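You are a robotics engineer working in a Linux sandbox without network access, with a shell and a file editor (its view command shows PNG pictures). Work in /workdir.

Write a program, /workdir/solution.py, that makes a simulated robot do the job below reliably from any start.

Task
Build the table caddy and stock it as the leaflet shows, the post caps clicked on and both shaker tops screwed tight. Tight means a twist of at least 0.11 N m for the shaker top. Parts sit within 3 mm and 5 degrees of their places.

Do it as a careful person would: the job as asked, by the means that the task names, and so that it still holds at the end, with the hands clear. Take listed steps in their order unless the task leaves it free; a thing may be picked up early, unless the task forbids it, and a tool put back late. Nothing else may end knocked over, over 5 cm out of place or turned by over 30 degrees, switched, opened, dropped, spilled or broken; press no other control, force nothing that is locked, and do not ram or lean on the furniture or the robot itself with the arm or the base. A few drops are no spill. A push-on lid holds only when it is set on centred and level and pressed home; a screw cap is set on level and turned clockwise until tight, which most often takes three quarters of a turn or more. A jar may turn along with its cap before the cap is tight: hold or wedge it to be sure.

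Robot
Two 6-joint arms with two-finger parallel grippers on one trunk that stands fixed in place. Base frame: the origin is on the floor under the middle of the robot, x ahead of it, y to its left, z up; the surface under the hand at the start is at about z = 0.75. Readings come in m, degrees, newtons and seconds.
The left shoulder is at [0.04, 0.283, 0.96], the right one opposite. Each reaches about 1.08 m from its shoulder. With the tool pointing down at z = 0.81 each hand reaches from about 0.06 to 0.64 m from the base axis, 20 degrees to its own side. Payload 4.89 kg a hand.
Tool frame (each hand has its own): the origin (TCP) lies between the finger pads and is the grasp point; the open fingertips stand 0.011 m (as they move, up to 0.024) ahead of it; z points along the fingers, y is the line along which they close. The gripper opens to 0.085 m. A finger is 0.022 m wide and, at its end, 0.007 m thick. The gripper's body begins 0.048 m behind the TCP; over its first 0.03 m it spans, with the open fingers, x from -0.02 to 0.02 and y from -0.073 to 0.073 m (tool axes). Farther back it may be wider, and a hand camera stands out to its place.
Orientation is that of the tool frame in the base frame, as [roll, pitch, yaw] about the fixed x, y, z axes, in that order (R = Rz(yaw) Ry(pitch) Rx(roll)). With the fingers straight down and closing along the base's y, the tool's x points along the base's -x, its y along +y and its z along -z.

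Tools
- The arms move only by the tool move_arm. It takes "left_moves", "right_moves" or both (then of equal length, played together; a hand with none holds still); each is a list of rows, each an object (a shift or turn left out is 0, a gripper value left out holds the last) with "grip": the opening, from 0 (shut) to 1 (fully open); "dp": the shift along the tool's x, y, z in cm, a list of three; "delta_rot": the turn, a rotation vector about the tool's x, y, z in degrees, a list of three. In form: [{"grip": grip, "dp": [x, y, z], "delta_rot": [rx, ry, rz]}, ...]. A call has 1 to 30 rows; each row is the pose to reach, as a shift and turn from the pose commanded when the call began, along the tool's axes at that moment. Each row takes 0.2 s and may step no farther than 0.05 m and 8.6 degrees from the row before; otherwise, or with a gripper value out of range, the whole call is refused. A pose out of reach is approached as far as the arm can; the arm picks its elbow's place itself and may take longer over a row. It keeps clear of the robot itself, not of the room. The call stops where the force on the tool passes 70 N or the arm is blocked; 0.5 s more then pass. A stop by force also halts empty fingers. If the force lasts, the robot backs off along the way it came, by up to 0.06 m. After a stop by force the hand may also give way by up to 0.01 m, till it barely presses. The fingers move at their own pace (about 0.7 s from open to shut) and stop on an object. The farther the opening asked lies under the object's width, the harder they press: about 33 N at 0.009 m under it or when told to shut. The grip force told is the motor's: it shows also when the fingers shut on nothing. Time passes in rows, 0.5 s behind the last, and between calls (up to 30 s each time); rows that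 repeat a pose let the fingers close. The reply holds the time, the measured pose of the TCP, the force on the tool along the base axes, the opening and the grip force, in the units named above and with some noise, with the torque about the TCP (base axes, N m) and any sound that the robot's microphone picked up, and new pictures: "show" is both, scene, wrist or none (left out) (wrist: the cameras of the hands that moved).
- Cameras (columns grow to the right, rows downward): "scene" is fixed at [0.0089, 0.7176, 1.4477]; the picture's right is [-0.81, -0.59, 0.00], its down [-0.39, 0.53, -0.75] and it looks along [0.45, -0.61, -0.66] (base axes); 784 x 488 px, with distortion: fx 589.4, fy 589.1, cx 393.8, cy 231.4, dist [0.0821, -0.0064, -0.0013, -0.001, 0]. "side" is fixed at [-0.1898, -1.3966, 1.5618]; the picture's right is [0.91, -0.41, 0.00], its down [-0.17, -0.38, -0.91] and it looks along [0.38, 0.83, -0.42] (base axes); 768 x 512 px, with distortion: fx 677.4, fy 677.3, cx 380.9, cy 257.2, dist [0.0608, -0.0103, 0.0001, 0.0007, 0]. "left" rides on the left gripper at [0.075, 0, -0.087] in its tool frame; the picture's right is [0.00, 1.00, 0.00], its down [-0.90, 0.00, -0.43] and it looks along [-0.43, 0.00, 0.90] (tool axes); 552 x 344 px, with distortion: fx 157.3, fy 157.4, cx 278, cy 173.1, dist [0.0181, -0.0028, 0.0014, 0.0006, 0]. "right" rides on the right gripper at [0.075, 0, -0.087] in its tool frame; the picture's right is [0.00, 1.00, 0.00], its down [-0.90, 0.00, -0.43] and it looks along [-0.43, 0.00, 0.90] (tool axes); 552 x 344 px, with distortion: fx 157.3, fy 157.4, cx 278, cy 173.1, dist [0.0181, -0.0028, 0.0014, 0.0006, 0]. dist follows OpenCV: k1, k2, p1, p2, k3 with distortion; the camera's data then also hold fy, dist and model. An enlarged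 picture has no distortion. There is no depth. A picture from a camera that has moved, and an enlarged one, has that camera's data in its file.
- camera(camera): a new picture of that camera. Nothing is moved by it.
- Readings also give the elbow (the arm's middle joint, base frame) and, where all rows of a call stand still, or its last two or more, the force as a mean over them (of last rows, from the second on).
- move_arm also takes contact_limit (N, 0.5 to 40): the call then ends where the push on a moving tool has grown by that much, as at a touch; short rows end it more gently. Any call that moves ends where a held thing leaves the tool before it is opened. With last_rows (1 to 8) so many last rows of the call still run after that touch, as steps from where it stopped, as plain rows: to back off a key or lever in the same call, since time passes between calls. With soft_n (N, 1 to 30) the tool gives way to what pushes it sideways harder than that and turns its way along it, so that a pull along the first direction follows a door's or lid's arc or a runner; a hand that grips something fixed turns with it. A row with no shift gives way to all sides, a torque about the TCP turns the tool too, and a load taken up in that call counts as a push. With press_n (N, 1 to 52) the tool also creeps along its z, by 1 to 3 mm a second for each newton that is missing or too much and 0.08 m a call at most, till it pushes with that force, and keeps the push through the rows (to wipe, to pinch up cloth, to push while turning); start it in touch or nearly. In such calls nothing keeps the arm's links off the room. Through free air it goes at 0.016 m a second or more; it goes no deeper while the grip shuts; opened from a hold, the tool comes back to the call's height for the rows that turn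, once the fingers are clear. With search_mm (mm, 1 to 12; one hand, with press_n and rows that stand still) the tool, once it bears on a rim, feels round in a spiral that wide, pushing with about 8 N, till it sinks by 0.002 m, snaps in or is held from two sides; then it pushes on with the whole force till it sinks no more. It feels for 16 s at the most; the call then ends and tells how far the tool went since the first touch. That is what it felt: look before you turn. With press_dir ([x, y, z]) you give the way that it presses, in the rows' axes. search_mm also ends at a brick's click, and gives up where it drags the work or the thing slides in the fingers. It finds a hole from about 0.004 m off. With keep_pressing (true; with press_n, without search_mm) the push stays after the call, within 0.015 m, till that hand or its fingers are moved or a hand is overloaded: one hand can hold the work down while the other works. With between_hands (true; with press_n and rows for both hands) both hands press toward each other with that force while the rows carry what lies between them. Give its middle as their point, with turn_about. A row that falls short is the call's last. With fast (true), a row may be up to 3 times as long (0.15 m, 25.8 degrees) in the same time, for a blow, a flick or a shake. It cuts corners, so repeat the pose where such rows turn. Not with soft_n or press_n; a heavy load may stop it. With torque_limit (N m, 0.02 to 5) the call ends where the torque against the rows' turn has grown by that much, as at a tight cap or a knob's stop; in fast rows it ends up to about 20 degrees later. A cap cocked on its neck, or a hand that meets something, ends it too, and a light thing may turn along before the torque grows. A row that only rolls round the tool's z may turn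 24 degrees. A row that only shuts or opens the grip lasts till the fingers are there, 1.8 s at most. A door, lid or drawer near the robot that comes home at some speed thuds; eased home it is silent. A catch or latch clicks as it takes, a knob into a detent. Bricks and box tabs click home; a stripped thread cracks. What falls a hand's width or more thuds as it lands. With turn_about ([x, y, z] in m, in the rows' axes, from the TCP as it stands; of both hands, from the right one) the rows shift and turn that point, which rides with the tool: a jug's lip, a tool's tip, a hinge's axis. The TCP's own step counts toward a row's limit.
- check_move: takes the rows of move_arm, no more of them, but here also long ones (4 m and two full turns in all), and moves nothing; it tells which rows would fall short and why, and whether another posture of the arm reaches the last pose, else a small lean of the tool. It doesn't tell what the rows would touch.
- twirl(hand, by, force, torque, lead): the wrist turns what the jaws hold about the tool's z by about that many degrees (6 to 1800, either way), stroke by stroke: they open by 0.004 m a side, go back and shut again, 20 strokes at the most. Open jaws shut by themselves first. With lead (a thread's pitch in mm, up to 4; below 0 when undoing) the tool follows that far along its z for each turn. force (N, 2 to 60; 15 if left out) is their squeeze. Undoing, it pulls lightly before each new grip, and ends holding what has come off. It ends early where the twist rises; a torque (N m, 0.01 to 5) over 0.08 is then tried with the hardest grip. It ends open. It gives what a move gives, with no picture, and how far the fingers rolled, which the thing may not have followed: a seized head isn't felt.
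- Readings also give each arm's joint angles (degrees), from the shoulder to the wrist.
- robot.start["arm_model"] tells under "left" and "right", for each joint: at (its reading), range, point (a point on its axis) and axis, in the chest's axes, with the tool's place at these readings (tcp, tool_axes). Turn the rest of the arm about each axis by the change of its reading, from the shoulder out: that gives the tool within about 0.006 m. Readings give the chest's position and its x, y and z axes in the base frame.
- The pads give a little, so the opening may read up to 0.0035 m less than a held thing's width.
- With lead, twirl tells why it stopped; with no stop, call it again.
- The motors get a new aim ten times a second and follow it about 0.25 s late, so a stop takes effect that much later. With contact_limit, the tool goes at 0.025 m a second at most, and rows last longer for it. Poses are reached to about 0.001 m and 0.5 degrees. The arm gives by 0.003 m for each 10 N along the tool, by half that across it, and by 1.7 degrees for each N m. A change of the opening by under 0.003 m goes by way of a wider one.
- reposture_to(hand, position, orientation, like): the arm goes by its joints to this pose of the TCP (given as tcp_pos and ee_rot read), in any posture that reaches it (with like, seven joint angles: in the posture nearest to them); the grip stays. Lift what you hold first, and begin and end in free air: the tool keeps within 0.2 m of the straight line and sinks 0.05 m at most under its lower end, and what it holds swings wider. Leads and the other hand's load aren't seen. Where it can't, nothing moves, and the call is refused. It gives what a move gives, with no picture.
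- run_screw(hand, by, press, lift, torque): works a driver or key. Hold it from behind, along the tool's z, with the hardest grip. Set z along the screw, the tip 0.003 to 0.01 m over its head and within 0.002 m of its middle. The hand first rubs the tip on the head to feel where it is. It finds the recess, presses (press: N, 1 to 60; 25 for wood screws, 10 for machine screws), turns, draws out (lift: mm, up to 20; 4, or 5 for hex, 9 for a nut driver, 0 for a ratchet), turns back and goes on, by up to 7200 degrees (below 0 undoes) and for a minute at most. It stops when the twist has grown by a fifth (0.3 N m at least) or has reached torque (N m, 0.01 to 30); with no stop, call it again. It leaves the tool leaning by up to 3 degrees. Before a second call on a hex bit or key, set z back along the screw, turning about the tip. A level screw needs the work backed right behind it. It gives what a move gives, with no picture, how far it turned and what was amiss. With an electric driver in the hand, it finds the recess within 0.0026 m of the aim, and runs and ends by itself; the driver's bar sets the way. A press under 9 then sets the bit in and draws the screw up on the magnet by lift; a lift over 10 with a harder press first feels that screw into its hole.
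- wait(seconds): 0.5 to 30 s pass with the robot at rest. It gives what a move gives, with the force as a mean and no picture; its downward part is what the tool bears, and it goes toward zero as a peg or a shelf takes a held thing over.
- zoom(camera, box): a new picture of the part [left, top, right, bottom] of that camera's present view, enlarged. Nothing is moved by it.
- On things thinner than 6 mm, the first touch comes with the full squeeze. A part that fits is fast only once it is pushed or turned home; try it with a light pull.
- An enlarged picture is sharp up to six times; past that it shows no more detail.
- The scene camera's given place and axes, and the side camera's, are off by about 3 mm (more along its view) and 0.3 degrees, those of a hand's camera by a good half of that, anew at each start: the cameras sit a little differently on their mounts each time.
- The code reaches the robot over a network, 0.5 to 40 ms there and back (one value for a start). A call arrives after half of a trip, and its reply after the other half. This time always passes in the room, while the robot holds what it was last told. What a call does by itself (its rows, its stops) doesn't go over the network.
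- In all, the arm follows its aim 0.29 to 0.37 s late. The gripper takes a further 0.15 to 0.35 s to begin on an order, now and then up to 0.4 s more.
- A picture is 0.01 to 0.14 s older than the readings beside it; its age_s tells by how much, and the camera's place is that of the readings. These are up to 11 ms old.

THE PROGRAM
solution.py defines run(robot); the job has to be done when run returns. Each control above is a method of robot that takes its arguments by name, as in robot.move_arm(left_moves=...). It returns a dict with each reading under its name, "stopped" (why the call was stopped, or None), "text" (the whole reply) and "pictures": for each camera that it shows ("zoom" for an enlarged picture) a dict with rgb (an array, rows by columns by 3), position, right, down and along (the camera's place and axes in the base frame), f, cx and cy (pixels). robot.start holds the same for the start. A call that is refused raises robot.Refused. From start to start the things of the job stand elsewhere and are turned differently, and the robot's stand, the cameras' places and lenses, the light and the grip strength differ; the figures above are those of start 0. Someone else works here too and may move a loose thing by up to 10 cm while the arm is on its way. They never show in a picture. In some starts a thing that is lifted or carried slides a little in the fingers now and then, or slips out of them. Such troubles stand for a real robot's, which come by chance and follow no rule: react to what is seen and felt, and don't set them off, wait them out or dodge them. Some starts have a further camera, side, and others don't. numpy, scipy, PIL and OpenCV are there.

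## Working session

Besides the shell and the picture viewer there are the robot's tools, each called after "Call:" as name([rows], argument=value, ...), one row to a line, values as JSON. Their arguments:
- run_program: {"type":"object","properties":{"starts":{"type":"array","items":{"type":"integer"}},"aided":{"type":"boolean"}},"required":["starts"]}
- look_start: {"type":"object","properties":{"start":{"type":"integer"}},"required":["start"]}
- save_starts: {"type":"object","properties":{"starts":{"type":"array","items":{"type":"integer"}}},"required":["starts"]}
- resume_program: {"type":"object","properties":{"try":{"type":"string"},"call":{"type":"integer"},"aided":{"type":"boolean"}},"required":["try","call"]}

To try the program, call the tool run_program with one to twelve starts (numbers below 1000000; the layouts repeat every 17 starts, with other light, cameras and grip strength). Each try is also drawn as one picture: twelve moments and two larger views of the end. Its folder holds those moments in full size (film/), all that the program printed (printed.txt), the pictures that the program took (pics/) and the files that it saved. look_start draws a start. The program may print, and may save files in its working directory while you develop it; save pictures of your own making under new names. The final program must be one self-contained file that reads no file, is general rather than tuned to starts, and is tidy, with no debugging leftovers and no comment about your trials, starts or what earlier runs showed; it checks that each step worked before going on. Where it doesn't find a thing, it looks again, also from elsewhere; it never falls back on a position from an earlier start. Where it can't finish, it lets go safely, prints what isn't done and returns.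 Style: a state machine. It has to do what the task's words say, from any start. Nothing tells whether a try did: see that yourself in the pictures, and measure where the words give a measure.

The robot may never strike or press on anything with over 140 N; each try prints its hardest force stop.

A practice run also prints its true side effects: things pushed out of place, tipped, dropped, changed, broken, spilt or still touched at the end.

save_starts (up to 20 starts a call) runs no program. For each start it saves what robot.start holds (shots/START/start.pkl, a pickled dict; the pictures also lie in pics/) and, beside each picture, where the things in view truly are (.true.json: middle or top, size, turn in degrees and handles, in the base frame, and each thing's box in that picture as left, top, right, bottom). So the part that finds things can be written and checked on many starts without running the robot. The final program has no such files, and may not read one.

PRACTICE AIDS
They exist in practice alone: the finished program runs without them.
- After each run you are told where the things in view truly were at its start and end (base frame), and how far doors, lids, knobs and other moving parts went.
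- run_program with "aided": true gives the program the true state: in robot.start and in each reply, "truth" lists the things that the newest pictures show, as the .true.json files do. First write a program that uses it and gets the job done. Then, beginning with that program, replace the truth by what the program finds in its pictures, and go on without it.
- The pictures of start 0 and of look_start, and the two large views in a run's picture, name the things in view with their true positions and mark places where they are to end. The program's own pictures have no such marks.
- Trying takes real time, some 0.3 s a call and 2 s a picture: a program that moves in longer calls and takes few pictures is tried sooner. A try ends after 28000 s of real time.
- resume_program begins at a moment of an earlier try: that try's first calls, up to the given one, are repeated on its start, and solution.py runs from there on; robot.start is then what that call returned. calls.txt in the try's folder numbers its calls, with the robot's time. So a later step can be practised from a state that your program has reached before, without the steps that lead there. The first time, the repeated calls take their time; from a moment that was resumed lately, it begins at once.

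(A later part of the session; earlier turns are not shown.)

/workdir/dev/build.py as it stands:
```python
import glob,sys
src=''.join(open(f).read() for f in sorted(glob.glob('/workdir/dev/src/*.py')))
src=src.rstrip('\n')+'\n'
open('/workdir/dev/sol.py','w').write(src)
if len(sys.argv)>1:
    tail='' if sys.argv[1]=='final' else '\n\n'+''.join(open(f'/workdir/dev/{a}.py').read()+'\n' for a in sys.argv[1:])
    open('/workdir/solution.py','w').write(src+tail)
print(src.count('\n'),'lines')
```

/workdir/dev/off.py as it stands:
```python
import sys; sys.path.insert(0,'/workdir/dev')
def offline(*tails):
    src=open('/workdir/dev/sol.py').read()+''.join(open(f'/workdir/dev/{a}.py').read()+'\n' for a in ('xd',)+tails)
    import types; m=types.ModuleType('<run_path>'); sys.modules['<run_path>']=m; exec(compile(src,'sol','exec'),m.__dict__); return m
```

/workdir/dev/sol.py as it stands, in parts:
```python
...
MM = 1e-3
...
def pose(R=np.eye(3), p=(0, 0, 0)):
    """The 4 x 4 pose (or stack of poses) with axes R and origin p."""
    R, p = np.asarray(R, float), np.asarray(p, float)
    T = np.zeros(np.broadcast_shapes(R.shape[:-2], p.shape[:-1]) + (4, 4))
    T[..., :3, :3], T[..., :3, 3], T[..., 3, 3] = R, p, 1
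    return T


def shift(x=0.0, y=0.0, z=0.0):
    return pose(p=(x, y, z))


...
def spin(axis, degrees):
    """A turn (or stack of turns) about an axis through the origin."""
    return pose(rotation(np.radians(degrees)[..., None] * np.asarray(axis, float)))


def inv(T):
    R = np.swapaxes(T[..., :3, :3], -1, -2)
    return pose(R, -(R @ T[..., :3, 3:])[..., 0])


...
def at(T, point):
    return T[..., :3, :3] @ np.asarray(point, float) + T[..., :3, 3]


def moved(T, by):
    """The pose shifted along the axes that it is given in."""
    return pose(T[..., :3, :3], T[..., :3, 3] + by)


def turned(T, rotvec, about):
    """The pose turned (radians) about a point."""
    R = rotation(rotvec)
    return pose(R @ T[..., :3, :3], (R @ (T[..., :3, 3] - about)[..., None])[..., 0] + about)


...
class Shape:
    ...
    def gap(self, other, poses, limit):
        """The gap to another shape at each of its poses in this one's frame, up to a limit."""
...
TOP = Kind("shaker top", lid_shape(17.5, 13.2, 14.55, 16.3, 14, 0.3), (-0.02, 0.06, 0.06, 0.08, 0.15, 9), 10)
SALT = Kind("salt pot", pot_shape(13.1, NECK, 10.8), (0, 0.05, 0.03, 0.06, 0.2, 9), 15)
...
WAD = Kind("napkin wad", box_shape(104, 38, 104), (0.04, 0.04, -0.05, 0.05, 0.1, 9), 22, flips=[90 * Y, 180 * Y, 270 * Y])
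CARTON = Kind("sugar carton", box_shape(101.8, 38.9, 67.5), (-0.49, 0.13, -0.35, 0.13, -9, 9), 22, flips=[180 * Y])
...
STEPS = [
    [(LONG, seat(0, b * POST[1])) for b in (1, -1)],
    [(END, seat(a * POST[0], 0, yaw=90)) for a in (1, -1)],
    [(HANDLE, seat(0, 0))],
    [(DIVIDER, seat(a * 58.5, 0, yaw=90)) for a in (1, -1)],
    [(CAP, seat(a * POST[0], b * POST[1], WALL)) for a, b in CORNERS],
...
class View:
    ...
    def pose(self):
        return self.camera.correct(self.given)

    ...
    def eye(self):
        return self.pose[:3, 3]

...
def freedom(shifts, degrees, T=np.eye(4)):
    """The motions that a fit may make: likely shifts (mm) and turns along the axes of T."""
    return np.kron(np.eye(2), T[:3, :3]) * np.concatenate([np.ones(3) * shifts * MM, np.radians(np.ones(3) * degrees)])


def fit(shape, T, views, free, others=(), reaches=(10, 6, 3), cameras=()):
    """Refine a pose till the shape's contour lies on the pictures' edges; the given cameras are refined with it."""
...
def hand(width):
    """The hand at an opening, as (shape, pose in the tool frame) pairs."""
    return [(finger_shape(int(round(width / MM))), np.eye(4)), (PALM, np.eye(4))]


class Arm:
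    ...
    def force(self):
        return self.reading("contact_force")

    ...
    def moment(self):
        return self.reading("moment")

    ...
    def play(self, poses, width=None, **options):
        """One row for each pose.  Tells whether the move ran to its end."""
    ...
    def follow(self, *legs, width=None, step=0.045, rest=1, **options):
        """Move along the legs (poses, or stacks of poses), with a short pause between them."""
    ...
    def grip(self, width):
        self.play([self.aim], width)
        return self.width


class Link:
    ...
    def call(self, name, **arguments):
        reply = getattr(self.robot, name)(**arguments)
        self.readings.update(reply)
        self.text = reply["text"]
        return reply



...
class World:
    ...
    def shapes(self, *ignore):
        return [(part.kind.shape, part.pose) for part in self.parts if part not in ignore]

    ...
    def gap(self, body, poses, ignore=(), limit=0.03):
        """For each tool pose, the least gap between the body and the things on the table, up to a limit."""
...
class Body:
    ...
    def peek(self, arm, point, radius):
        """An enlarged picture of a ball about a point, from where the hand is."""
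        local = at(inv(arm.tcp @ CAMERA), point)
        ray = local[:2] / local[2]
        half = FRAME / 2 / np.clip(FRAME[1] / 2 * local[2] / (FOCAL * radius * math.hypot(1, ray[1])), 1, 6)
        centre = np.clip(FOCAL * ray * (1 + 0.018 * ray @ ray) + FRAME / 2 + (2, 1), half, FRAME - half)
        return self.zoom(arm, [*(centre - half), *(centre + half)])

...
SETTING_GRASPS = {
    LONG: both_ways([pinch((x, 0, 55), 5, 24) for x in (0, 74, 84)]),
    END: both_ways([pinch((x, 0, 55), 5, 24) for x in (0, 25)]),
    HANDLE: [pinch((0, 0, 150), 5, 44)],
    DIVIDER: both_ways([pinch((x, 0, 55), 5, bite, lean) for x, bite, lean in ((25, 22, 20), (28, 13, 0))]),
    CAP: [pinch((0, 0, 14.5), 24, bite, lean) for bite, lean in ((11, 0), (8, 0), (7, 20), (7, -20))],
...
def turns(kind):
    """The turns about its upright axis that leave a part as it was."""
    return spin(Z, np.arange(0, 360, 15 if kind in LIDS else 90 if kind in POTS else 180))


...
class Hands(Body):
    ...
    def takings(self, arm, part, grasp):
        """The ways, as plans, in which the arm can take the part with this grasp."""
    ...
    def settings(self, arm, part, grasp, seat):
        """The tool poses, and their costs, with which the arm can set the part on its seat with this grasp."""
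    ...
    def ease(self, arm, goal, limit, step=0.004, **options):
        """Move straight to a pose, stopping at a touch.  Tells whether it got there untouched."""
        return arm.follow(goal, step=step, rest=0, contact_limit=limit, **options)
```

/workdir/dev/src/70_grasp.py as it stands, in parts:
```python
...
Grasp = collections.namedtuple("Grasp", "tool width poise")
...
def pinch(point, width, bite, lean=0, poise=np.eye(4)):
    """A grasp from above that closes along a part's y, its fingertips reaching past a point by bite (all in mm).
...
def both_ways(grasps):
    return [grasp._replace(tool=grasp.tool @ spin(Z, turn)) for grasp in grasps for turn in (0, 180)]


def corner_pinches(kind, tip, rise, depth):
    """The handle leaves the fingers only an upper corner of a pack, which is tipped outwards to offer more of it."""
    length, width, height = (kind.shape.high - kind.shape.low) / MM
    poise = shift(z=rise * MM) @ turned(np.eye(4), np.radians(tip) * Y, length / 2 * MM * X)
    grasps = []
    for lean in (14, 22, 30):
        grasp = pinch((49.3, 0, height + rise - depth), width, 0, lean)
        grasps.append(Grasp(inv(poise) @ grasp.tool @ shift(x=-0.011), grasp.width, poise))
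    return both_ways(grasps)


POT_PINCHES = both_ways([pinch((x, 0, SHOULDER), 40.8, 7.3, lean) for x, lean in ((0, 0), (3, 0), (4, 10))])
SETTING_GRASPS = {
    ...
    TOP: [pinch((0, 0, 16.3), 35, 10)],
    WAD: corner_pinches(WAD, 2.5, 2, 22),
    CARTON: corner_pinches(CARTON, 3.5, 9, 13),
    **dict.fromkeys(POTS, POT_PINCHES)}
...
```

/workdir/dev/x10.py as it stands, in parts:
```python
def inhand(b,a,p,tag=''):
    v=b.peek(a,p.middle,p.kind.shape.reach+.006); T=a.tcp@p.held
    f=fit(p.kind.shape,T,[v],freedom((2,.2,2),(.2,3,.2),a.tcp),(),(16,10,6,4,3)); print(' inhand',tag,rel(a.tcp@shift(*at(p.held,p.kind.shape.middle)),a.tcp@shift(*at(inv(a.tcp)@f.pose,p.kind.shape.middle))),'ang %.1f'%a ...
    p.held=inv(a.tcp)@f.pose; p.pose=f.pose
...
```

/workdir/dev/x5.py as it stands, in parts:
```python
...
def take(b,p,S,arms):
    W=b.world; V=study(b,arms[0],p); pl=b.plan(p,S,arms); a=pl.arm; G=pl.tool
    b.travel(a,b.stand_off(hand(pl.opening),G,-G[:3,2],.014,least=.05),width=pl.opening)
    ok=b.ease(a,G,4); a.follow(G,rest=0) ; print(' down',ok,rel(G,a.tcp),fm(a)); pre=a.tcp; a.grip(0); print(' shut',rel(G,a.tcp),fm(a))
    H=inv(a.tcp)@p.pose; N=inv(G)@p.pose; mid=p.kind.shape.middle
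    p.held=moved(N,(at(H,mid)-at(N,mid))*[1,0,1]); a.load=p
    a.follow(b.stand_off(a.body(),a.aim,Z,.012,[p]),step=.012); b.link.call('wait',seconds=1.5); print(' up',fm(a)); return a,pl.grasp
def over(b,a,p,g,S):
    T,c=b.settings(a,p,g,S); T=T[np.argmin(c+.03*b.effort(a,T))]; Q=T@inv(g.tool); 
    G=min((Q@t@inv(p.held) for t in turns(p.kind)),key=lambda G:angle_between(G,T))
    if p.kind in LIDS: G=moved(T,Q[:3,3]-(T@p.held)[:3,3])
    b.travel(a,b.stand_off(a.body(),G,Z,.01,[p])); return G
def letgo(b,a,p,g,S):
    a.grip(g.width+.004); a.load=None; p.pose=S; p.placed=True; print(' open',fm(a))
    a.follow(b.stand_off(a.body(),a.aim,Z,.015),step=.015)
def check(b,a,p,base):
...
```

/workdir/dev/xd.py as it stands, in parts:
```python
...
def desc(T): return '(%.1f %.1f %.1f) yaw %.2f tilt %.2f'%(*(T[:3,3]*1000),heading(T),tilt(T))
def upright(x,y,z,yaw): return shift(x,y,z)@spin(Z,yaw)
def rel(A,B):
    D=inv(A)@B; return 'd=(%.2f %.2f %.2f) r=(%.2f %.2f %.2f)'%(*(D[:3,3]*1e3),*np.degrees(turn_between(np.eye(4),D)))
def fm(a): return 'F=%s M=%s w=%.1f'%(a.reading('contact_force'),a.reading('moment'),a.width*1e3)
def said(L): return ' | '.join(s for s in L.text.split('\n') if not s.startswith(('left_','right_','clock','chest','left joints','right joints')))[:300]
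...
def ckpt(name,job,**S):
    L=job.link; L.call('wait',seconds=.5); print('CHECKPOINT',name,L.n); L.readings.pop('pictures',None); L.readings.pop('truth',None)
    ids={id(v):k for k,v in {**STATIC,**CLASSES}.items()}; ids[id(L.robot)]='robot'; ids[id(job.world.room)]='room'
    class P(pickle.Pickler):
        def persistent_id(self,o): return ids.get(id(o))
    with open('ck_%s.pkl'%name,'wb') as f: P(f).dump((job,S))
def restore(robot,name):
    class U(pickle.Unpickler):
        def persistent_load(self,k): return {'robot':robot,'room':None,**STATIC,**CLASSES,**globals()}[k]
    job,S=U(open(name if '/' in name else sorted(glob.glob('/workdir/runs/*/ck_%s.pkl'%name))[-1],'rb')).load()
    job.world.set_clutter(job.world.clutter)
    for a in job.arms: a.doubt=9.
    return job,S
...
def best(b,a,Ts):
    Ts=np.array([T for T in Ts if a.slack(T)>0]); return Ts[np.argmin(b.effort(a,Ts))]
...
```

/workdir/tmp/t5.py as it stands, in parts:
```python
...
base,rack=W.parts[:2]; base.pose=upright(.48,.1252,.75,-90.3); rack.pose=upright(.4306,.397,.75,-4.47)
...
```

Call:
resume_program(try="028_start0", call=863)

```text
start 0: the program ran to its end; ended at 1324 s after 87 calls; force stops 0; side effects: tc top1 is still touched; picture: runs/029_start0/film.png
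truly, at the start (base frame, m): caddy base middle [0.48, 0.125, 0.791], turned -90.0 degrees; handle board middle [0.438, 0.48, 0.833], turned -5.0 degrees; long board middle [0.435, 0.44, 0.785], turned -5.0 degrees; end board middle [0.36, 0.359, 0.785], turned -5.0 degrees; cross divider middle [0.357, 0.316, 0.785], turned -5.0 degrees; long board middle [0.431, 0.397, 0.785], turned -5.0 degrees; end board middle [0.496, 0.349, 0.785], turned -5.0 degrees; cross divider middle [0.492, 0.306, 0.785], turned -5.0 degrees; salt pot middle [0.353, 0.069, 0.789], turned 111.0 degrees; pepper pot middle [0.343, 0.198, 0.789], turned 100.0 degrees; chilli pot middle [0.312, -0.217, 0.797], turned -173.0 degrees; toothpick pot middle [0.319, -0.377, 0.79], turned 61.0 degrees; sugar sachet carton middle [0.428, -0.081, 0.792], turned -16.0 degrees; cream napkin wad middle [0.525, -0.095, 0.81], turned -90.0 degrees; post cap middle [0.582, -0.079, 0.757], turned 101.0 degrees; post cap middle [0.427, -0.363, 0.757], turned -73.0 degrees
truly, at the end (base frame, m): caddy base middle [0.483, 0.126, 0.791], turned -91.0 degrees; handle board middle [0.484, 0.125, 0.843], turned -91.0 degrees; long board middle [0.428, 0.126, 0.796], turned -91.0 degrees; end board middle [0.482, 0.011, 0.795], turned 179.0 degrees; cross divider middle [0.483, 0.067, 0.795], turned -1.0 degrees; long board middle [0.538, 0.125, 0.795], turned -91.0 degrees; end board middle [0.485, 0.239, 0.796], turned 0.0 degrees; cross divider middle [0.484, 0.183, 0.795], turned 1.0 degrees; salt pot middle [0.457, 0.211, 0.808], turned 58.0 degrees; pepper pot middle [0.455, 0.043, 0.807], turned 89.0 degrees; chilli pot middle [0.51, 0.209, 0.807], turned 179.0 degrees; toothpick pot middle [0.507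, 0.041, 0.808], turned 89.0 degrees; sugar sachet carton middle [0.428, -0.081, 0.792], turned -16.0 degrees; cream napkin wad middle [0.525, -0.095, 0.81], turned -90.0 degrees; post cap middle [0.539, 0.239, 0.831], turned -115.0 degrees; post cap middle [0.427, 0.012, 0.831], turned -96.0 degrees
.4) yaw 17.72 t 0.36 top (-86.3 -27.6 87.8) yaw -30.02 tilt 0.12 0.75
 turn 4 True d=(2.23 0.90 -4.95) r=(-0.28 -0.28 59.92) F=[ 0.3 -0.7  1.9] M=[-0.03 -0.07  0.  ] w=33.5 
   pot (-85.9 -24.5 18.4) yaw 13.60 t 0.37 top (-86.6 -27.3 87.4) yaw -29.92 tilt 0.20 0.70
 turn 5 True d=(2.02 0.21 -3.85) r=(-0.12 0.06 59.82) F=[ 0.1  0.1 -0.2] M=[-0.01 -0.08  0.01] w=33.2 
   pot (-85.7 -24.5 18.4) yaw 15.83 t 0.33 top (-86.0 -27.4 86.9) yaw -29.82 tilt 0.27 0.78
 turn 6 True d=(1.71 -0.39 -5.05) r=(0.26 0.04 60.12) F=[0.6 0.7 0.6] M=[ 0.   -0.01 -0.04] w=33.5 
   pot (-85.7 -26.2 18.4) yaw -23.49  0.33 top (-86.0 -27.4 86.4) yaw -30.12 tilt 0.11 0.74
 turn 7 True d=(2.01 -0.19 -3.85) r=(-0.39 -0.10 59.92) F=[-0.4  0.6  3.5] M=[0.   0.   0.01] w=33.7 
   pot (-85.9 -25.4 18.4) yaw 14.43 t 0.33 top (-86.0 -27.5 86.0) yaw -29.92 tilt 0.37 0.76
 turn 8 True d=(2.03 0.91 -3.05) r=(-0.03 0.11 60.02) F=[-0.5  0.4  0. ] M=[ 0.06 -0.14  0.05] w=33.8 
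   pot (-86.2 -24.4 18.4) yaw 19.58 t 0.30 top (-86.4 -27.1 85.6) yaw -30.02 tilt 0.12 0.77
 turn 9 True d=(1.91 -0.09 -3.35) r=(-0.06 -0.03 59.92) F=[-0.1  0.1  3. ] M=[ 0.02 -0.02  0.02] w=33.9 
   pot (-87.0 -25.9 18.4) yaw -23.96  0.31 top (-86.2 -27.4 85.2) yaw -29.92 tilt 0.13 0.75
 turn 10 True d=(2.02 0.21 -1.85) r=(0.22 -0.11 60.12) F=[ 2.3 -2.4 -0.1] M=[-0.1  -0.05  0.05] w=34.2 
   pot (-86.4 -25.8 18.4) yaw -27.34  0.52 top (-86.7 -27.4 84.7) yaw -30.12 tilt 0.37 0.77
 turn 11 True d=(1.92 0.21 -2.55) r=(-0.16 -0.08 60.02) F=[0.2 0.6 2.8] M=[ 0.01 -0.01  0.03] w=34.2 
   pot (-86.0 -25.8 18.4) yaw 4.38 ti 0.29 top (-86.1 -27.3 84.3) yaw -30.02 tilt 0.32 0.72
 more d=(2.22 0.30 -0.95) r=(-0.09 0.23 2.02) F=[-1.   0.6  0.1] M=[ 0.01 -0.04  0.03] w=34.0 
 more d=(2.22 0.30 -0.95) r=(-0.19 0.12 3.92) F=[-0.6  0.6 -1.2] M=[ 0.02 -0.02  0.06] w=34.0 
 more d=(2.22 0.30 -1.25) r=(-0.19 0.12 5.92) F=[-0.2  0.3  0.1] M=[ 0.   -0.02  0.01] w=34.0 
 more d=(2.22 0.20 -1.55) r=(-0.19 0.12 7.92) F=[-0.6  0.5  0.3] M=[-0.03 -0.01  0.06] w=34.0 
 more d=(2.22 0.20 -1.75) r=(-0.19 0.11 10.02) F=[0.  0.2 0.4] M=[ 0.03 -0.01  0.01] w=34.0 
 more d=(1.91 -0.39 -1.85) r=(-0.31 0.20 12.02) F=[-2.6  1.3 -0.5] M=[0.07 0.05 0.06] w=34.0 
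 more d=(2.01 -0.19 -1.85) r=(-0.09 0.02 13.72) F=[-0.3  0.   0.3] M=[-0.01  0.01  0.09] w=34.0 
 more d=(1.91 -0.69 -1.95) r=(-0.21 0.20 15.72) F=[-2.   0.2  0.1] M=[0.07 0.   0.06] w=34.0 
   pot (-85.5 -25.8 18.4) yaw -25.48  0.53 top (-84.9 -27.3 85.7) yaw 14.28 tilt 0.29 0.73
CHECKPOINT turned 950
```

```bash
cd /workdir; head -12 runs/029_start0/printed.txt | cut -c1-170
```

```text
 touch False d=(-0.69 -0.16 -6.95) r=(-0.19 0.33 0.02) F=[-0.7 -0.4  0.3] M=[ 0.02 -0.01 -0.02] w=33.8 stopped in row 10 (left hand):
 press d=(-0.79 -0.35 -6.85) r=(-0.29 0.23 0.02) F=[-1.4 -0.6  5.6] M=[0.14 0.03 0.02] w=33.8 
   pot (-85.7 -24.6 18.4) yaw 0.46 ti 0.66 top (-85.6 -24.7 89.4) yaw 29.98 tilt 0.21 0.77
 turn 0 True d=(-0.69 0.04 -6.65) r=(-0.13 0.30 59.72) F=[-0.7  0.4  0.6] M=[0.07 0.01 0.03] w=33.8 
   pot (-86.3 -25.3 18.4) yaw -8.24 t 0.56 top (-86.1 -24.8 88.9) yaw -29.72 tilt 0.54 0.77
 turn 1 True d=(2.11 -0.29 -7.35) r=(0.33 -0.29 60.42) F=[ 0.2 -1.2  1. ] M=[-0.04  0.01  0.03] w=33.8 
   pot (-85.0 -24.9 18.4) yaw 26.04 t 0.40 top (-86.7 -28.4 88.5) yaw -30.42 tilt 0.24 0.72
 turn 2 True d=(2.22 0.40 -5.35) r=(-0.26 0.10 59.92) F=[-1.   0.4  3.3] M=[-0.02 -0.08  0.  ] w=33.8 
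   pot (-85.3 -26.5 18.4) yaw -19.80  0.54 top (-85.2 -26.4 88.1) yaw -29.92 tilt 0.41 0.76
 turn 3 True d=(1.91 -0.59 -5.65) r=(0.21 0.13 60.02) F=[-0.3 -0.8  2.6] M=[-0.03  0.08 -0.01] w=33.7 
   pot (-86.1 -24.2 18.4) yaw 17.72 t 0.36 top (-86.3 -27.6 87.8) yaw -30.02 tilt 0.12 0.75
 turn 4 True d=(2.23 0.90 -4.95) r=(-0.28 -0.28 59.92) F=[ 0.3 -0.7  1.9] M=[-0.03 -0.07  0.  ] w=33.5 
```

```bash
cd /workdir; cat > dev/x12.py <<'E'
def potyaw(b,a,pot,base,p):
    V=[b.peek(a,at(pot.pose,Z*.06),.04)]; P=pose(base.pose[:3,:3],p.pose[:3,3]*[1,1,0]+[0,0,.768]); best=max((fit(SALT.shape,P@spin(Z,y),V,freedom((.5,.5,.5),(.01,.01,5)),[s for s in b.world.shapes(pot)],(8,5,3)) for y in range(-50,40,8)),key=lambda f:f.support)
    f=max((fit(TOP.shape,moved(p.pose,Z*z*MM),V,freedom((2,.2,2),(.2,1,.2),a.tcp),(),(12,8,5,3,3)) for z in (-3,0,3)),key=lambda f:f.support); p.pose=f.pose; p.held=inv(a.tcp)@p.pose
    print('   pot',desc(inv(base.pose)@best.pose)[:30],'%.2f'%best.support,'top',desc(inv(base.pose)@f.pose)[:20],'%.2f'%f.support)
def run(robot):
    b,S=restore(robot,'turned'); a,p,g,pot,G=[S[k] for k in 'a p g pot G'.split()]; L=b.link; base=b.world.parts[0]; a.doubt=.3
    M=[]
    for i in range(6): L.call('wait',seconds=2); M.append(a.moment[2])
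    print(np.array(M)); C=at(base.pose,(-.08625,-.02725,0))
    for i in range(6):
        a.grip(g.width+.007); H=pose(G[:3,:3],C*[1,1,0]+at(p.pose@g.tool,(0,0,0))*Z); a.follow(H); a.follow(H,rest=0); potyaw(b,a,pot,base,p); a.grip(0); p.held=inv(a.tcp)@p.pose
        for j in range(6):
            A=a.aim; ok=a.play([A@spin(Z,y) for y in (2,4,6,8,10,10,10,10)],press_n=4); print(' turn',i,j,rel(G,a.tcp)[:22],fm(a),said(L)[:60])
            if abs(a.moment[2])>.2: break
        potyaw(b,a,pot,base,p)
        if abs(a.moment[2])>.2: break
    ckpt('tight',b,**S)
E
python3 dev/build.py xd x5 x12
```

```text
1224 lines
```

Call:
resume_program(try="029_start0", call=950)

```text
start 0: the program ran to its end; ended at 1356 s after 17 calls; force stops 0; side effects: tc top1 is still touched; picture: runs/030_start0/film.png
truly, at the start (base frame, m): caddy base middle [0.48, 0.125, 0.791], turned -90.0 degrees; handle board middle [0.438, 0.48, 0.833], turned -5.0 degrees; long board middle [0.435, 0.44, 0.785], turned -5.0 degrees; end board middle [0.36, 0.359, 0.785], turned -5.0 degrees; cross divider middle [0.357, 0.316, 0.785], turned -5.0 degrees; long board middle [0.431, 0.397, 0.785], turned -5.0 degrees; end board middle [0.496, 0.349, 0.785], turned -5.0 degrees; cross divider middle [0.492, 0.306, 0.785], turned -5.0 degrees; salt pot middle [0.353, 0.069, 0.789], turned 111.0 degrees; pepper pot middle [0.343, 0.198, 0.789], turned 100.0 degrees; chilli pot middle [0.312, -0.217, 0.797], turned -173.0 degrees; toothpick pot middle [0.319, -0.377, 0.79], turned 61.0 degrees; sugar sachet carton middle [0.428, -0.081, 0.792], turned -16.0 degrees; cream napkin wad middle [0.525, -0.095, 0.81], turned -90.0 degrees; post cap middle [0.582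, -0.079, 0.757], turned 101.0 degrees; post cap middle [0.427, -0.363, 0.757], turned -73.0 degrees
truly, at the end (base frame, m): caddy base middle [0.483, 0.126, 0.791], turned -91.0 degrees; handle board middle [0.484, 0.125, 0.843], turned -91.0 degrees; long board middle [0.428, 0.127, 0.795], turned -91.0 degrees; end board middle [0.482, 0.011, 0.795], turned 179.0 degrees; cross divider middle [0.483, 0.067, 0.795], turned -1.0 degrees; long board middle [0.538, 0.125, 0.795], turned -91.0 degrees; end board middle [0.485, 0.239, 0.796], turned -1.0 degrees; cross divider middle [0.485, 0.183, 0.796], turned 2.0 degrees; salt pot middle [0.457, 0.211, 0.807], turned 54.0 degrees; pepper pot middle [0.455, 0.043, 0.807], turned 89.0 degrees; chilli pot middle [0.51, 0.209, 0.807], turned 179.0 degrees; toothpick pot middle [0.507, 0.041, 0.808], turned 89.0 degrees; sugar sachet carton middle [0.428, -0.081, 0.792], turned -16.0 degrees; cream napkin wad middle [0.525, -0.095, 0.81], turned -90.0 degrees; post cap middle [0.539, 0.239, 0.831], turned -115.0 degrees; post cap middle [0.427, 0.012, 0.831], turned -96.0 degrees
[0.08 0.04 0.07 0.07 0.08 0.08]
   pot (-85.0 -27.1 18.6) yaw -31.06  0.65 top (-85.2 -27.2 85.1) y 0.71
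 turn 0 0 d=(1.71 -0.59 -3.45) r F=[-1.2 -0.9  4.6] M=[0.05 0.03 0.15] w=34.9 
 turn 0 1 d=(1.51 -0.59 -3.25) r F=[ 0.6 -2.4  5.3] M=[-0.01  0.01  0.19] w=34.9 
 turn 0 2 d=(2.21 -0.30 -2.55) r F=[ 0.7 -0.7  3.4] M=[ 0.04 -0.01  0.08] w=33.9 
 turn 0 3 d=(2.41 -0.50 -2.15) r F=[-0.8 -0.6  3.9] M=[0.03 0.   0.36] w=34.6 
   pot (-85.4 -27.6 19.0) yaw -35.17  0.73 top (-85.1 -27.3 84.2) y 0.70
CHECKPOINT tight 967
```

```bash
cd /workdir; head -30 runs/030_start0/printed.txt | cut -c1-170
```

```text
[0.08 0.04 0.07 0.07 0.08 0.08]
   pot (-85.0 -27.1 18.6) yaw -31.06  0.65 top (-85.2 -27.2 85.1) y 0.71
 turn 0 0 d=(1.71 -0.59 -3.45) r F=[-1.2 -0.9  4.6] M=[0.05 0.03 0.15] w=34.9 
 turn 0 1 d=(1.51 -0.59 -3.25) r F=[ 0.6 -2.4  5.3] M=[-0.01  0.01  0.19] w=34.9 
 turn 0 2 d=(2.21 -0.30 -2.55) r F=[ 0.7 -0.7  3.4] M=[ 0.04 -0.01  0.08] w=33.9 
 turn 0 3 d=(2.41 -0.50 -2.15) r F=[-0.8 -0.6  3.9] M=[0.03 0.   0.36] w=34.6 
   pot (-85.4 -27.6 19.0) yaw -35.17  0.73 top (-85.1 -27.3 84.2) y 0.70
CHECKPOINT tight 967
```

```bash
cd /workdir; python3 - <<'E'
s=open('dev/x12.py').read(); s=s[:s.index('def run')].replace('range(-50,40,8)','range(-32,12,8)')
s+='''def run(robot):
    b,S=restore(robot,'top'); a,p,g,pot,G=[S[k] for k in 'a p g pot G'.split()]; L=b.link; base=b.world.parts[0]
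    a.follow(moved(G,Z*.024)); a.follow(moved(G,Z*.018))
    ok=b.ease(a,moved(G,-Z*MM),3,step=.0015); print(' touch',ok,rel(G,a.tcp),fm(a),said(L)[:30])
    a.play([a.aim]*8,press_n=4); print(' press',rel(G,a.tcp),fm(a),said(L)[:80]); potyaw(b,a,pot,base,p)
    for i in range(15):
        H=pose(G[:3,:3],G[:3,3]*[1,1,0]+at(p.pose@g.tool,(0,0,0))*Z); A=moved(H,-Z*MM*(2 if i==0 else 5 if i<9 else 7)); st=6 if i<10 else 3
        a.follow(A,rest=1); F=a.force[2]
        ok=a.play([moved(A,-Z*y/60*.42*MM)@spin(Z,y) for y in list(range(st,61,st))+[60,60]],torque_limit=.16); print(' turn',i,ok,'%.1f'%F,rel(G,a.tcp)[:-1],fm(a),said(L)[:30])
        a.follow(pose(a.aim[:3,:3],H[:3,3]-.4*MM*Z)); potyaw(b,a,pot,base,p)
        if not ok: break
        a.grip(g.width+.007); H=pose(G[:3,:3],G[:3,3]*[1,1,0]+at(p.pose@g.tool,(0,0,0))*Z); a.follow(H); a.grip(0); p.held=inv(a.tcp)@p.pose
    ckpt('turned',b,**S)
'''
open('dev/x13.py','w').write(s)
E
python3 dev/build.py xd x5 x13
```

```text
1224 lines
```

Call:
resume_program(try="028_start0", call=863)

```text
start 0: the program ran to its end; ended at 1315 s after 87 calls; force stops 0; side effects: tc top1 is still touched; picture: runs/031_start0/film.png
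truly, at the start (base frame, m): caddy base middle [0.48, 0.125, 0.791], turned -90.0 degrees; handle board middle [0.438, 0.48, 0.833], turned -5.0 degrees; long board middle [0.435, 0.44, 0.785], turned -5.0 degrees; end board middle [0.36, 0.359, 0.785], turned -5.0 degrees; cross divider middle [0.357, 0.316, 0.785], turned -5.0 degrees; long board middle [0.431, 0.397, 0.785], turned -5.0 degrees; end board middle [0.496, 0.349, 0.785], turned -5.0 degrees; cross divider middle [0.492, 0.306, 0.785], turned -5.0 degrees; salt pot middle [0.353, 0.069, 0.789], turned 111.0 degrees; pepper pot middle [0.343, 0.198, 0.789], turned 100.0 degrees; chilli pot middle [0.312, -0.217, 0.797], turned -173.0 degrees; toothpick pot middle [0.319, -0.377, 0.79], turned 61.0 degrees; sugar sachet carton middle [0.428, -0.081, 0.792], turned -16.0 degrees; cream napkin wad middle [0.525, -0.095, 0.81], turned -90.0 degrees; post cap middle [0.582, -0.079, 0.757], turned 101.0 degrees; post cap middle [0.427, -0.363, 0.757], turned -73.0 degrees
truly, at the end (base frame, m): caddy base middle [0.483, 0.126, 0.791], turned -91.0 degrees; handle board middle [0.483, 0.125, 0.843], turned -91.0 degrees; long board middle [0.428, 0.126, 0.795], turned -91.0 degrees; end board middle [0.482, 0.011, 0.795], turned 179.0 degrees; cross divider middle [0.483, 0.067, 0.795], turned -1.0 degrees; long board middle [0.538, 0.125, 0.795], turned -91.0 degrees; end board middle [0.484, 0.239, 0.795], turned -1.0 degrees; cross divider middle [0.484, 0.184, 0.795], turned 0.0 degrees; salt pot middle [0.459, 0.212, 0.808], turned 83.0 degrees; pepper pot middle [0.455, 0.042, 0.807], turned 89.0 degrees; chilli pot middle [0.51, 0.209, 0.807], turned 179.0 degrees; toothpick pot middle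 [0.507, 0.041, 0.808], turned 89.0 degrees; sugar sachet carton middle [0.428, -0.081, 0.792], turned -16.0 degrees; cream napkin wad middle [0.525, -0.095, 0.81], turned -90.0 degrees; post cap middle [0.539, 0.239, 0.831], turned -115.0 degrees; post cap middle [0.427, 0.012, 0.831], turned -96.0 degrees
d=(-0.79 -0.15 -11.05) r=(-0.09 0.33 0.02) F=[-0.4 -0.7 -0.1] M=[-0.02 -0.02 -0.03] w=33.8 stopped in row 8 (left hand): 
 press d=(-0.49 -0.06 -6.75) r=(-0.19 0.43 0.02) F=[-2.   0.3  4.9] M=[0.09 0.1  0.02] w=33.8 
   pot (-85.8 -24.9 18.5) yaw -0.40 t 0.63 top (-86.0 -24.8 89.3) y 0.80
 turn 0 True 5.5 d=(0.12 0.33 -6.35) r=(0.07 -0.68 59.92 F=[-0.7 -1.8  6.5] M=[0.03 0.06 0.05] w=33.8 
   pot (-86.2 -25.1 17.9) yaw -0.35 t 0.73 top (-86.0 -25.0 88.9) y 0.80
 turn 1 True 10.8 d=(-0.39 0.04 -4.95) r=(-0.16 -0.08 59.62 F=[-0.8  2.7 13.5] M=[0.06 0.01 0.04] w=33.8 
   pot (-85.7 -25.3 17.7) yaw -0.87 t 0.74 top (-85.5 -25.2 88.2) y 0.80
 turn 2 True 9.4 d=(-0.20 -0.96 -6.05) r=(0.00 -0.35 60.12 F=[-0.6 -1.9  9.9] M=[ 0.01  0.04 -0.03] w=33.5 
   pot (-86.3 -25.0 18.8) yaw -8.65 t 0.63 top (-86.8 -26.2 88.5) y 0.75
 turn 3 True 11.0 d=(0.01 -0.36 -7.75) r=(0.30 0.18 60.02 F=[-1.8  0.2 10.3] M=[-0.01  0.08  0.02] w=33.7 
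   pot (-87.5 -26.8 19.0) yaw -1.70 t 0.73 top (-87.3 -26.6 88.1) y 0.74
 turn 4 True 13.9 d=(-0.29 -0.26 -6.25) r=(-0.12 0.06 60.02 F=[-4.2  1.4 15.5] M=[0.02 0.13 0.03] w=33.7 
   pot (-87.1 -25.8 18.0) yaw -2.88 t 0.73 top (-86.9 -25.5 87.1) y 0.77
 turn 5 True 12.0 d=(-0.28 0.04 -3.95) r=(0.08 -0.07 60.02 F=[-3.1  2.4 14.6] M=[0.   0.13 0.02] w=33.7 
   pot (-87.1 -25.8 17.7) yaw -2.97 t 0.75 top (-86.8 -25.7 86.7) y 0.76
 turn 6 True 10.5 d=(-0.59 -0.36 -4.15) r=(0.22 -0.11 60.02 F=[-0.8 -0.6  8. ] M=[-0.05  0.12 -0.02] w=33.9 
   pot (-87.3 -25.9 18.0) yaw -4.15 t 0.70 top (-87.1 -25.9 86.7) y 0.78
 turn 7 True 12.6 d=(-0.68 0.74 -3.95) r=(0.03 0.02 59.92 F=[-1.6  1.5 10.5] M=[-0.02  0.12  0.  ] w=33.5 
   pot (-87.1 -25.1 18.1) yaw -5.13 t 0.70 top (-86.9 -25.0 86.4) y 0.77
 turn 8 True 13.2 d=(-0.78 0.15 -4.85) r=(0.03 0.02 60.02 F=[ 0.3  2.7 11.5] M=[0.11 0.03 0.02] w=33.5 
   pot (-86.0 -26.9 18.7) yaw -5.46 t 0.70 top (-85.5 -26.7 86.2) y 0.78
 turn 9 True 17.8 d=(-0.49 -0.46 -2.05) r=(0.35 0.09 60.02 F=[-4.7 -0.7 16.6] M=[0.03 0.14 0.02] w=33.5 
   pot (-85.7 -22.7 18.3) yaw -30.36  0.59 top (-86.6 -25.1 85.2) y 0.74
 turn 10 True 14.0 d=(-0.19 -0.26 -3.55) r=(-0.19 -0.22 59.82 F=[ 2.  -1.6 10.8] M=[-0.06  0.11  0.02] w=33.7 
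   pot (-86.8 -25.5 18.6) yaw -6.93 t 0.74 top (-86.6 -25.2 85.9) y 0.76
 turn 11 False 18.8 d=(-0.48 0.14 -2.75) r=(-0.07 -0.03 57.72 F=[-0.2  0.3  1.6] M=[-0.01  0.06 -0.02] w=34.4 stopped in row 20 (left hand):
   pot (-86.5 -25.3 18.0) yaw -6.59 t 0.76 top (-86.1 -25.0 84.5) y 0.73
CHECKPOINT turned 950
```

```bash
cd /workdir; head -16 runs/031_start0/printed.txt | cut -c1-170
```

```text
 touch False d=(-0.79 -0.15 -11.05) r=(-0.09 0.33 0.02) F=[-0.4 -0.7 -0.1] M=[-0.02 -0.02 -0.03] w=33.8 stopped in row 8 (left hand): 
 press d=(-0.49 -0.06 -6.75) r=(-0.19 0.43 0.02) F=[-2.   0.3  4.9] M=[0.09 0.1  0.02] w=33.8 
   pot (-85.8 -24.9 18.5) yaw -0.40 t 0.63 top (-86.0 -24.8 89.3) y 0.80
 turn 0 True 5.5 d=(0.12 0.33 -6.35) r=(0.07 -0.68 59.92 F=[-0.7 -1.8  6.5] M=[0.03 0.06 0.05] w=33.8 
   pot (-86.2 -25.1 17.9) yaw -0.35 t 0.73 top (-86.0 -25.0 88.9) y 0.80
 turn 1 True 10.8 d=(-0.39 0.04 -4.95) r=(-0.16 -0.08 59.62 F=[-0.8  2.7 13.5] M=[0.06 0.01 0.04] w=33.8 
   pot (-85.7 -25.3 17.7) yaw -0.87 t 0.74 top (-85.5 -25.2 88.2) y 0.80
 turn 2 True 9.4 d=(-0.20 -0.96 -6.05) r=(0.00 -0.35 60.12 F=[-0.6 -1.9  9.9] M=[ 0.01  0.04 -0.03] w=33.5 
   pot (-86.3 -25.0 18.8) yaw -8.65 t 0.63 top (-86.8 -26.2 88.5) y 0.75
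 turn 3 True 11.0 d=(0.01 -0.36 -7.75) r=(0.30 0.18 60.02 F=[-1.8  0.2 10.3] M=[-0.01  0.08  0.02] w=33.7 
   pot (-87.5 -26.8 19.0) yaw -1.70 t 0.73 top (-87.3 -26.6 88.1) y 0.74
 turn 4 True 13.9 d=(-0.29 -0.26 -6.25) r=(-0.12 0.06 60.02 F=[-4.2  1.4 15.5] M=[0.02 0.13 0.03] w=33.7 
   pot (-87.1 -25.8 18.0) yaw -2.88 t 0.73 top (-86.9 -25.5 87.1) y 0.77
 turn 5 True 12.0 d=(-0.28 0.04 -3.95) r=(0.08 -0.07 60.02 F=[-3.1  2.4 14.6] M=[0.   0.13 0.02] w=33.7 
   pot (-87.1 -25.8 17.7) yaw -2.97 t 0.75 top (-86.8 -25.7 86.7) y 0.76
 turn 6 True 10.5 d=(-0.59 -0.36 -4.15) r=(0.22 -0.11 60.02 F=[-0.8 -0.6  8. ] M=[-0.05  0.12 -0.02] w=33.9 
```

```bash
cd /workdir; python3 - <<'E'
s=open('dev/x13.py').read(); s=s[:s.index('def run')]
t=open('dev/x10.py').read(); s+=t[:t.index('def run')]
s+='''def run(robot):
    b,S=restore(robot,'turned'); a,p,g,pot,G=[S[k] for k in 'a p g pot G'.split()]; L=b.link; W=b.world; base=W.parts[0]; a.doubt=.5; l,r=b.arms
    a.grip(g.width+.007); H=pose(G[:3,:3],G[:3,3]*[1,1,0]+at(p.pose@g.tool,(0,0,0))*Z); a.follow(H); a.grip(0); p.held=inv(a.tcp)@p.pose
    A=moved(H,-Z*8*MM); a.follow(A)
    for i in range(1,12):
        a.play([A@spin(Z,2*i)]*8); print(' more',2*i,'%.1f %.2f %.1f'%(a.force[2],a.moment[2],a.width*1e3),said(L)[:30])
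        if a.moment[2]>.24: break
    a.follow(pose(a.aim[:3,:3],H[:3,3])); potyaw(b,a,pot,base,p); a.follow(a.aim@spin(Z,-8)); potyaw(b,a,pot,base,p)
    letgo(b,a,p,g,p.pose); ckpt('packs',b)
    for k,S0 in STEPS[7]:
        S=base.pose@S0; p=[p for p in W.parts if p.kind is k and not p.placed][0]; print(k.name,L.readings['clock'])
        a,g=take(b,p,S,[r,l]); inhand(b,a,p); G=over(b,a,p,g,S); inhand(b,a,p); G=over(b,a,p,g,S)
        ok=b.ease(a,G,3); print(' touch',ok,rel(G,a.tcp),fm(a))
        if (a.tcp-G)[2,3]>.005: return
        letgo(b,a,p,g,S); p.pose=check(b,a,p,base); print(' in base',desc(inv(base.pose)@p.pose))
'''
open('dev/x14.py','w').write(s)
E
python3 dev/build.py xd x5 x14
```

```text
1224 lines
```

Call:
resume_program(try="031_start0", call=950)

```text
start 0: the program crashed; ended at 1360 s after 26 calls; force stops 0; side effects: none; picture: runs/032_start0/film.png
truly, at the start (base frame, m): caddy base middle [0.48, 0.125, 0.791], turned -90.0 degrees; handle board middle [0.438, 0.48, 0.833], turned -5.0 degrees; long board middle [0.435, 0.44, 0.785], turned -5.0 degrees; end board middle [0.36, 0.359, 0.785], turned -5.0 degrees; cross divider middle [0.357, 0.316, 0.785], turned -5.0 degrees; long board middle [0.431, 0.397, 0.785], turned -5.0 degrees; end board middle [0.496, 0.349, 0.785], turned -5.0 degrees; cross divider middle [0.492, 0.306, 0.785], turned -5.0 degrees; salt pot middle [0.353, 0.069, 0.789], turned 111.0 degrees; pepper pot middle [0.343, 0.198, 0.789], turned 100.0 degrees; chilli pot middle [0.312, -0.217, 0.797], turned -173.0 degrees; toothpick pot middle [0.319, -0.377, 0.79], turned 61.0 degrees; sugar sachet carton middle [0.428, -0.081, 0.792], turned -16.0 degrees; cream napkin wad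 middle [0.525, -0.095, 0.81], turned -90.0 degrees; post cap middle [0.582, -0.079, 0.757], turned 101.0 degrees; post cap middle [0.427, -0.363, 0.757], turned -73.0 degrees
truly, at the end (base frame, m): caddy base middle [0.483, 0.125, 0.791], turned -91.0 degrees; handle board middle [0.484, 0.126, 0.843], turned -91.0 degrees; long board middle [0.428, 0.126, 0.795], turned -91.0 degrees; end board middle [0.482, 0.011, 0.795], turned 179.0 degrees; cross divider middle [0.483, 0.067, 0.796], turned -1.0 degrees; long board middle [0.538, 0.125, 0.795], turned -91.0 degrees; end board middle [0.485, 0.239, 0.795], turned -1.0 degrees; cross divider middle [0.485, 0.184, 0.795], turned -1.0 degrees; salt pot middle [0.458, 0.212, 0.807], turned 75.0 degrees; pepper pot middle [0.455, 0.042, 0.807], turned 89.0 degrees; chilli pot middle [0.51, 0.209, 0.807], turned 179.0 degrees; toothpick pot middle [0.507, 0.041, 0.808], turned 89.0 degrees; sugar sachet carton middle [0.428, -0.081, 0.792], turned -16.0 degrees; cream napkin wad middle [0.525, -0.095, 0.81], turned -90.0 degrees; post cap middle [0.576, -0.013, 0.757], turned 100.0 degrees; post cap middle [0.539, 0.239, 0.831], turned -115.0 degrees
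 more 2 18.3 0.02 33.9 
 more 4 17.2 0.14 33.9 
 more 6 15.1 0.08 33.9 
 more 8 16.1 0.05 33.9 
 more 10 15.0 0.07 33.9 
 more 12 14.9 0.07 33.9 
 more 14 16.4 0.12 33.9 
 more 16 14.7 0.06 33.9 
 more 18 13.6 0.11 33.9 
 more 20 8.2 0.11 33.9 
 more 22 12.4 0.08 33.9 
   pot (-86.2 -26.6 20.0) yaw -21.10  0.73 top (-86.1 -26.6 86.1) y 0.71
   pot (-85.8 -25.3 19.1) yaw -13.05  0.67 top (-85.9 -25.7 86.0) y 0.69
 open F=[-0.1  0.4  0.1] M=[-0.01  0.   -0.05] w=39.3
CHECKPOINT packs 972
sugar carton 1354.9
 study sugar carton d=(2.15 -2.36 -2.35) r=(-2.11 -1.31 -0.23) 0.75 (428.1 -80.9 757.7) yaw -16.42 tilt 0.11
Traceback (most recent call last):
  File "solution.py", line 1333, in run
    a,g=take(b,p,S,[r,l]); inhand(b,a,p); G=over(b,a,p,g,S); inhand(b,a,p); G=over(b,a,p,g,S)
        ~~~~^^^^^^^^^^^^^
  File "solution.py", line 1282, in take
    W=b.world; V=study(b,arms[0],p); pl=b.plan(p,S,arms); a=pl.arm; G=pl.tool
                                                            ^^^^^^
AttributeError: 'NoneType' object has no attribute 'arm'
```

```bash
cd /workdir; head -16 runs/032_start0/printed.txt | cut -c1-170
```

```text
 more 2 18.3 0.02 33.9 
 more 4 17.2 0.14 33.9 
 more 6 15.1 0.08 33.9 
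 more 8 16.1 0.05 33.9 
 more 10 15.0 0.07 33.9 
 more 12 14.9 0.07 33.9 
 more 14 16.4 0.12 33.9 
 more 16 14.7 0.06 33.9 
 more 18 13.6 0.11 33.9 
 more 20 8.2 0.11 33.9 
 more 22 12.4 0.08 33.9 
   pot (-86.2 -26.6 20.0) yaw -21.10  0.73 top (-86.1 -26.6 86.1) y 0.71
   pot (-85.8 -25.3 19.1) yaw -13.05  0.67 top (-85.9 -25.7 86.0) y 0.69
 open F=[-0.1  0.4  0.1] M=[-0.01  0.   -0.05] w=39.3
CHECKPOINT packs 972
sugar carton 1354.9
```

```bash
cd /workdir; cat > tmp/t7.py <<'E'
import sys; sys.path.insert(0,'/workdir/dev')
from off import *
m=offline('x5'); globals().update({k:v for k,v in m.__dict__.items() if not k.startswith('__')})
b,_=restore(None,'packs'); W=b.world; l,r=b.arms; base=W.parts[0]
p=[p for p in W.parts if p.kind is CARTON][0]; p.pose=upright(.4281,-.0809,.7577,-16.42)
S=base.pose@STEPS[7][0][1]
for g in SETTING_GRASPS[CARTON]:
  for a in b.arms: print(a.name,len(b.settings(a,p,g,S)[0]),len(b.takings(a,p,g)),end='; ')
  for t in turns(CARTON):
    T=moved(S@t@g.poise@g.tool,Z*np.arange(0,.1,.016)[:,None]); o=[]
    for q in W.parts:
        x=min(q.kind.shape.gap(s,inv(q.pose)@T,.01).min() for s,_ in hand(g.width+.004))
        if x<.002: o.append('%s %.1f'%(q.kind.name,x*1e3))
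    print(o,end=' ')
  print()
E
python3 tmp/t7.py
```

```text
left 0 1; right 0 1; ['toothpick pot 0.4', 'pepper pot 0.8', 'handle 1.9'] ['chilli pot 0.8', 'salt pot -1.9', 'handle 1.9'] 
left 0 1; right 0 1; ['toothpick pot 0.4', 'pepper pot 0.8', 'handle 1.9'] ['chilli pot 0.8', 'salt pot -1.9', 'handle 1.9'] 
left 0 1; right 0 1; ['toothpick pot -1.6', 'pepper pot 0.8', 'long board 0.8', 'handle 0.8'] ['chilli pot -2.2', 'salt pot -1.9', 'long board 0.8', 'handle 0.8'] 
left 0 1; right 0 1; ['toothpick pot -1.6', 'pepper pot 0.8', 'long board 0.8', 'handle 0.8'] ['chilli pot -2.2', 'salt pot -1.9', 'long board 0.8', 'handle 0.8'] 
left 0 1; right 0 0; ['toothpick pot -2.6', 'pepper pot 0.8', 'long board -0.8', 'handle -1.2'] ['chilli pot -2.3', 'salt pot -1.9', 'long board -0.8', 'handle -1.2'] 
left 0 1; right 0 0; ['toothpick pot -2.6', 'pepper pot 0.8', 'long board -0.8', 'handle -1.2'] ['chilli pot -2.3', 'salt pot -1.9', 'long board -0.8', 'handle -1.2'] 
```

```bash
cd /workdir; python3 - <<'E'
p='dev/src/70_grasp.py'; s=open(p).read()
a=s.index('def corner_pinches'); b=s.index('POT_PINCHES =')
s=s[:a]+'''def corner_pinch(kind, tip, rise, depth, lean=13):
    """The handle leaves the fingers only an upper corner of a pack, which is tipped outwards to offer more of it."""
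    length, width, height = (kind.shape.high - kind.shape.low) / MM
    poise = shift(x=0.5 * MM, z=rise * MM) @ turned(np.eye(4), np.radians(tip) * Y, length / 2 * MM * X)
    grasp = pinch((49.3, 0, height + rise - depth), width, 0, lean)
    return Grasp(inv(poise) @ grasp.tool @ shift(x=-0.011), grasp.width, poise)


'''+s[b:]
s=s.replace("corner_pinches(WAD, 2.5, 2, 22)","both_ways([corner_pinch(WAD, 2.5, 1.5, 20), corner_pinch(WAD, 2.8, 6, 20)])").replace("corner_pinches(CARTON, 3.5, 9, 13)","both_ways([corner_pinch(CARTON, 4.2, 13.5, 10), corner_pinch(CARTON, 4.5, 17, 11)])")
open(p,'w').write(s)
s=open('dev/x14.py').read()
a=s.index("    b,S=restore"); b=s.index("    for k,S0 in STEPS[7]")
s=s[:a]+"    b,S=restore(robot,'packs'); L=b.link; W=b.world; base=W.parts[0]; l,r=b.arms\n"+s[b:]
open('dev/x15.py','w').write(s)
E
python3 dev/build.py xd x5 x15; python3 tmp/t7.py
```

```text
1221 lines
left 2 1; right 2 1; ['handle 1.9'] ['handle 1.9'] 
left 2 1; right 2 1; ['handle 1.9'] ['handle 1.9'] 
left 2 1; right 2 1; ['handle 1.9'] ['handle 1.9'] 
left 2 1; right 2 1; ['handle 1.9'] ['handle 1.9'] 
```

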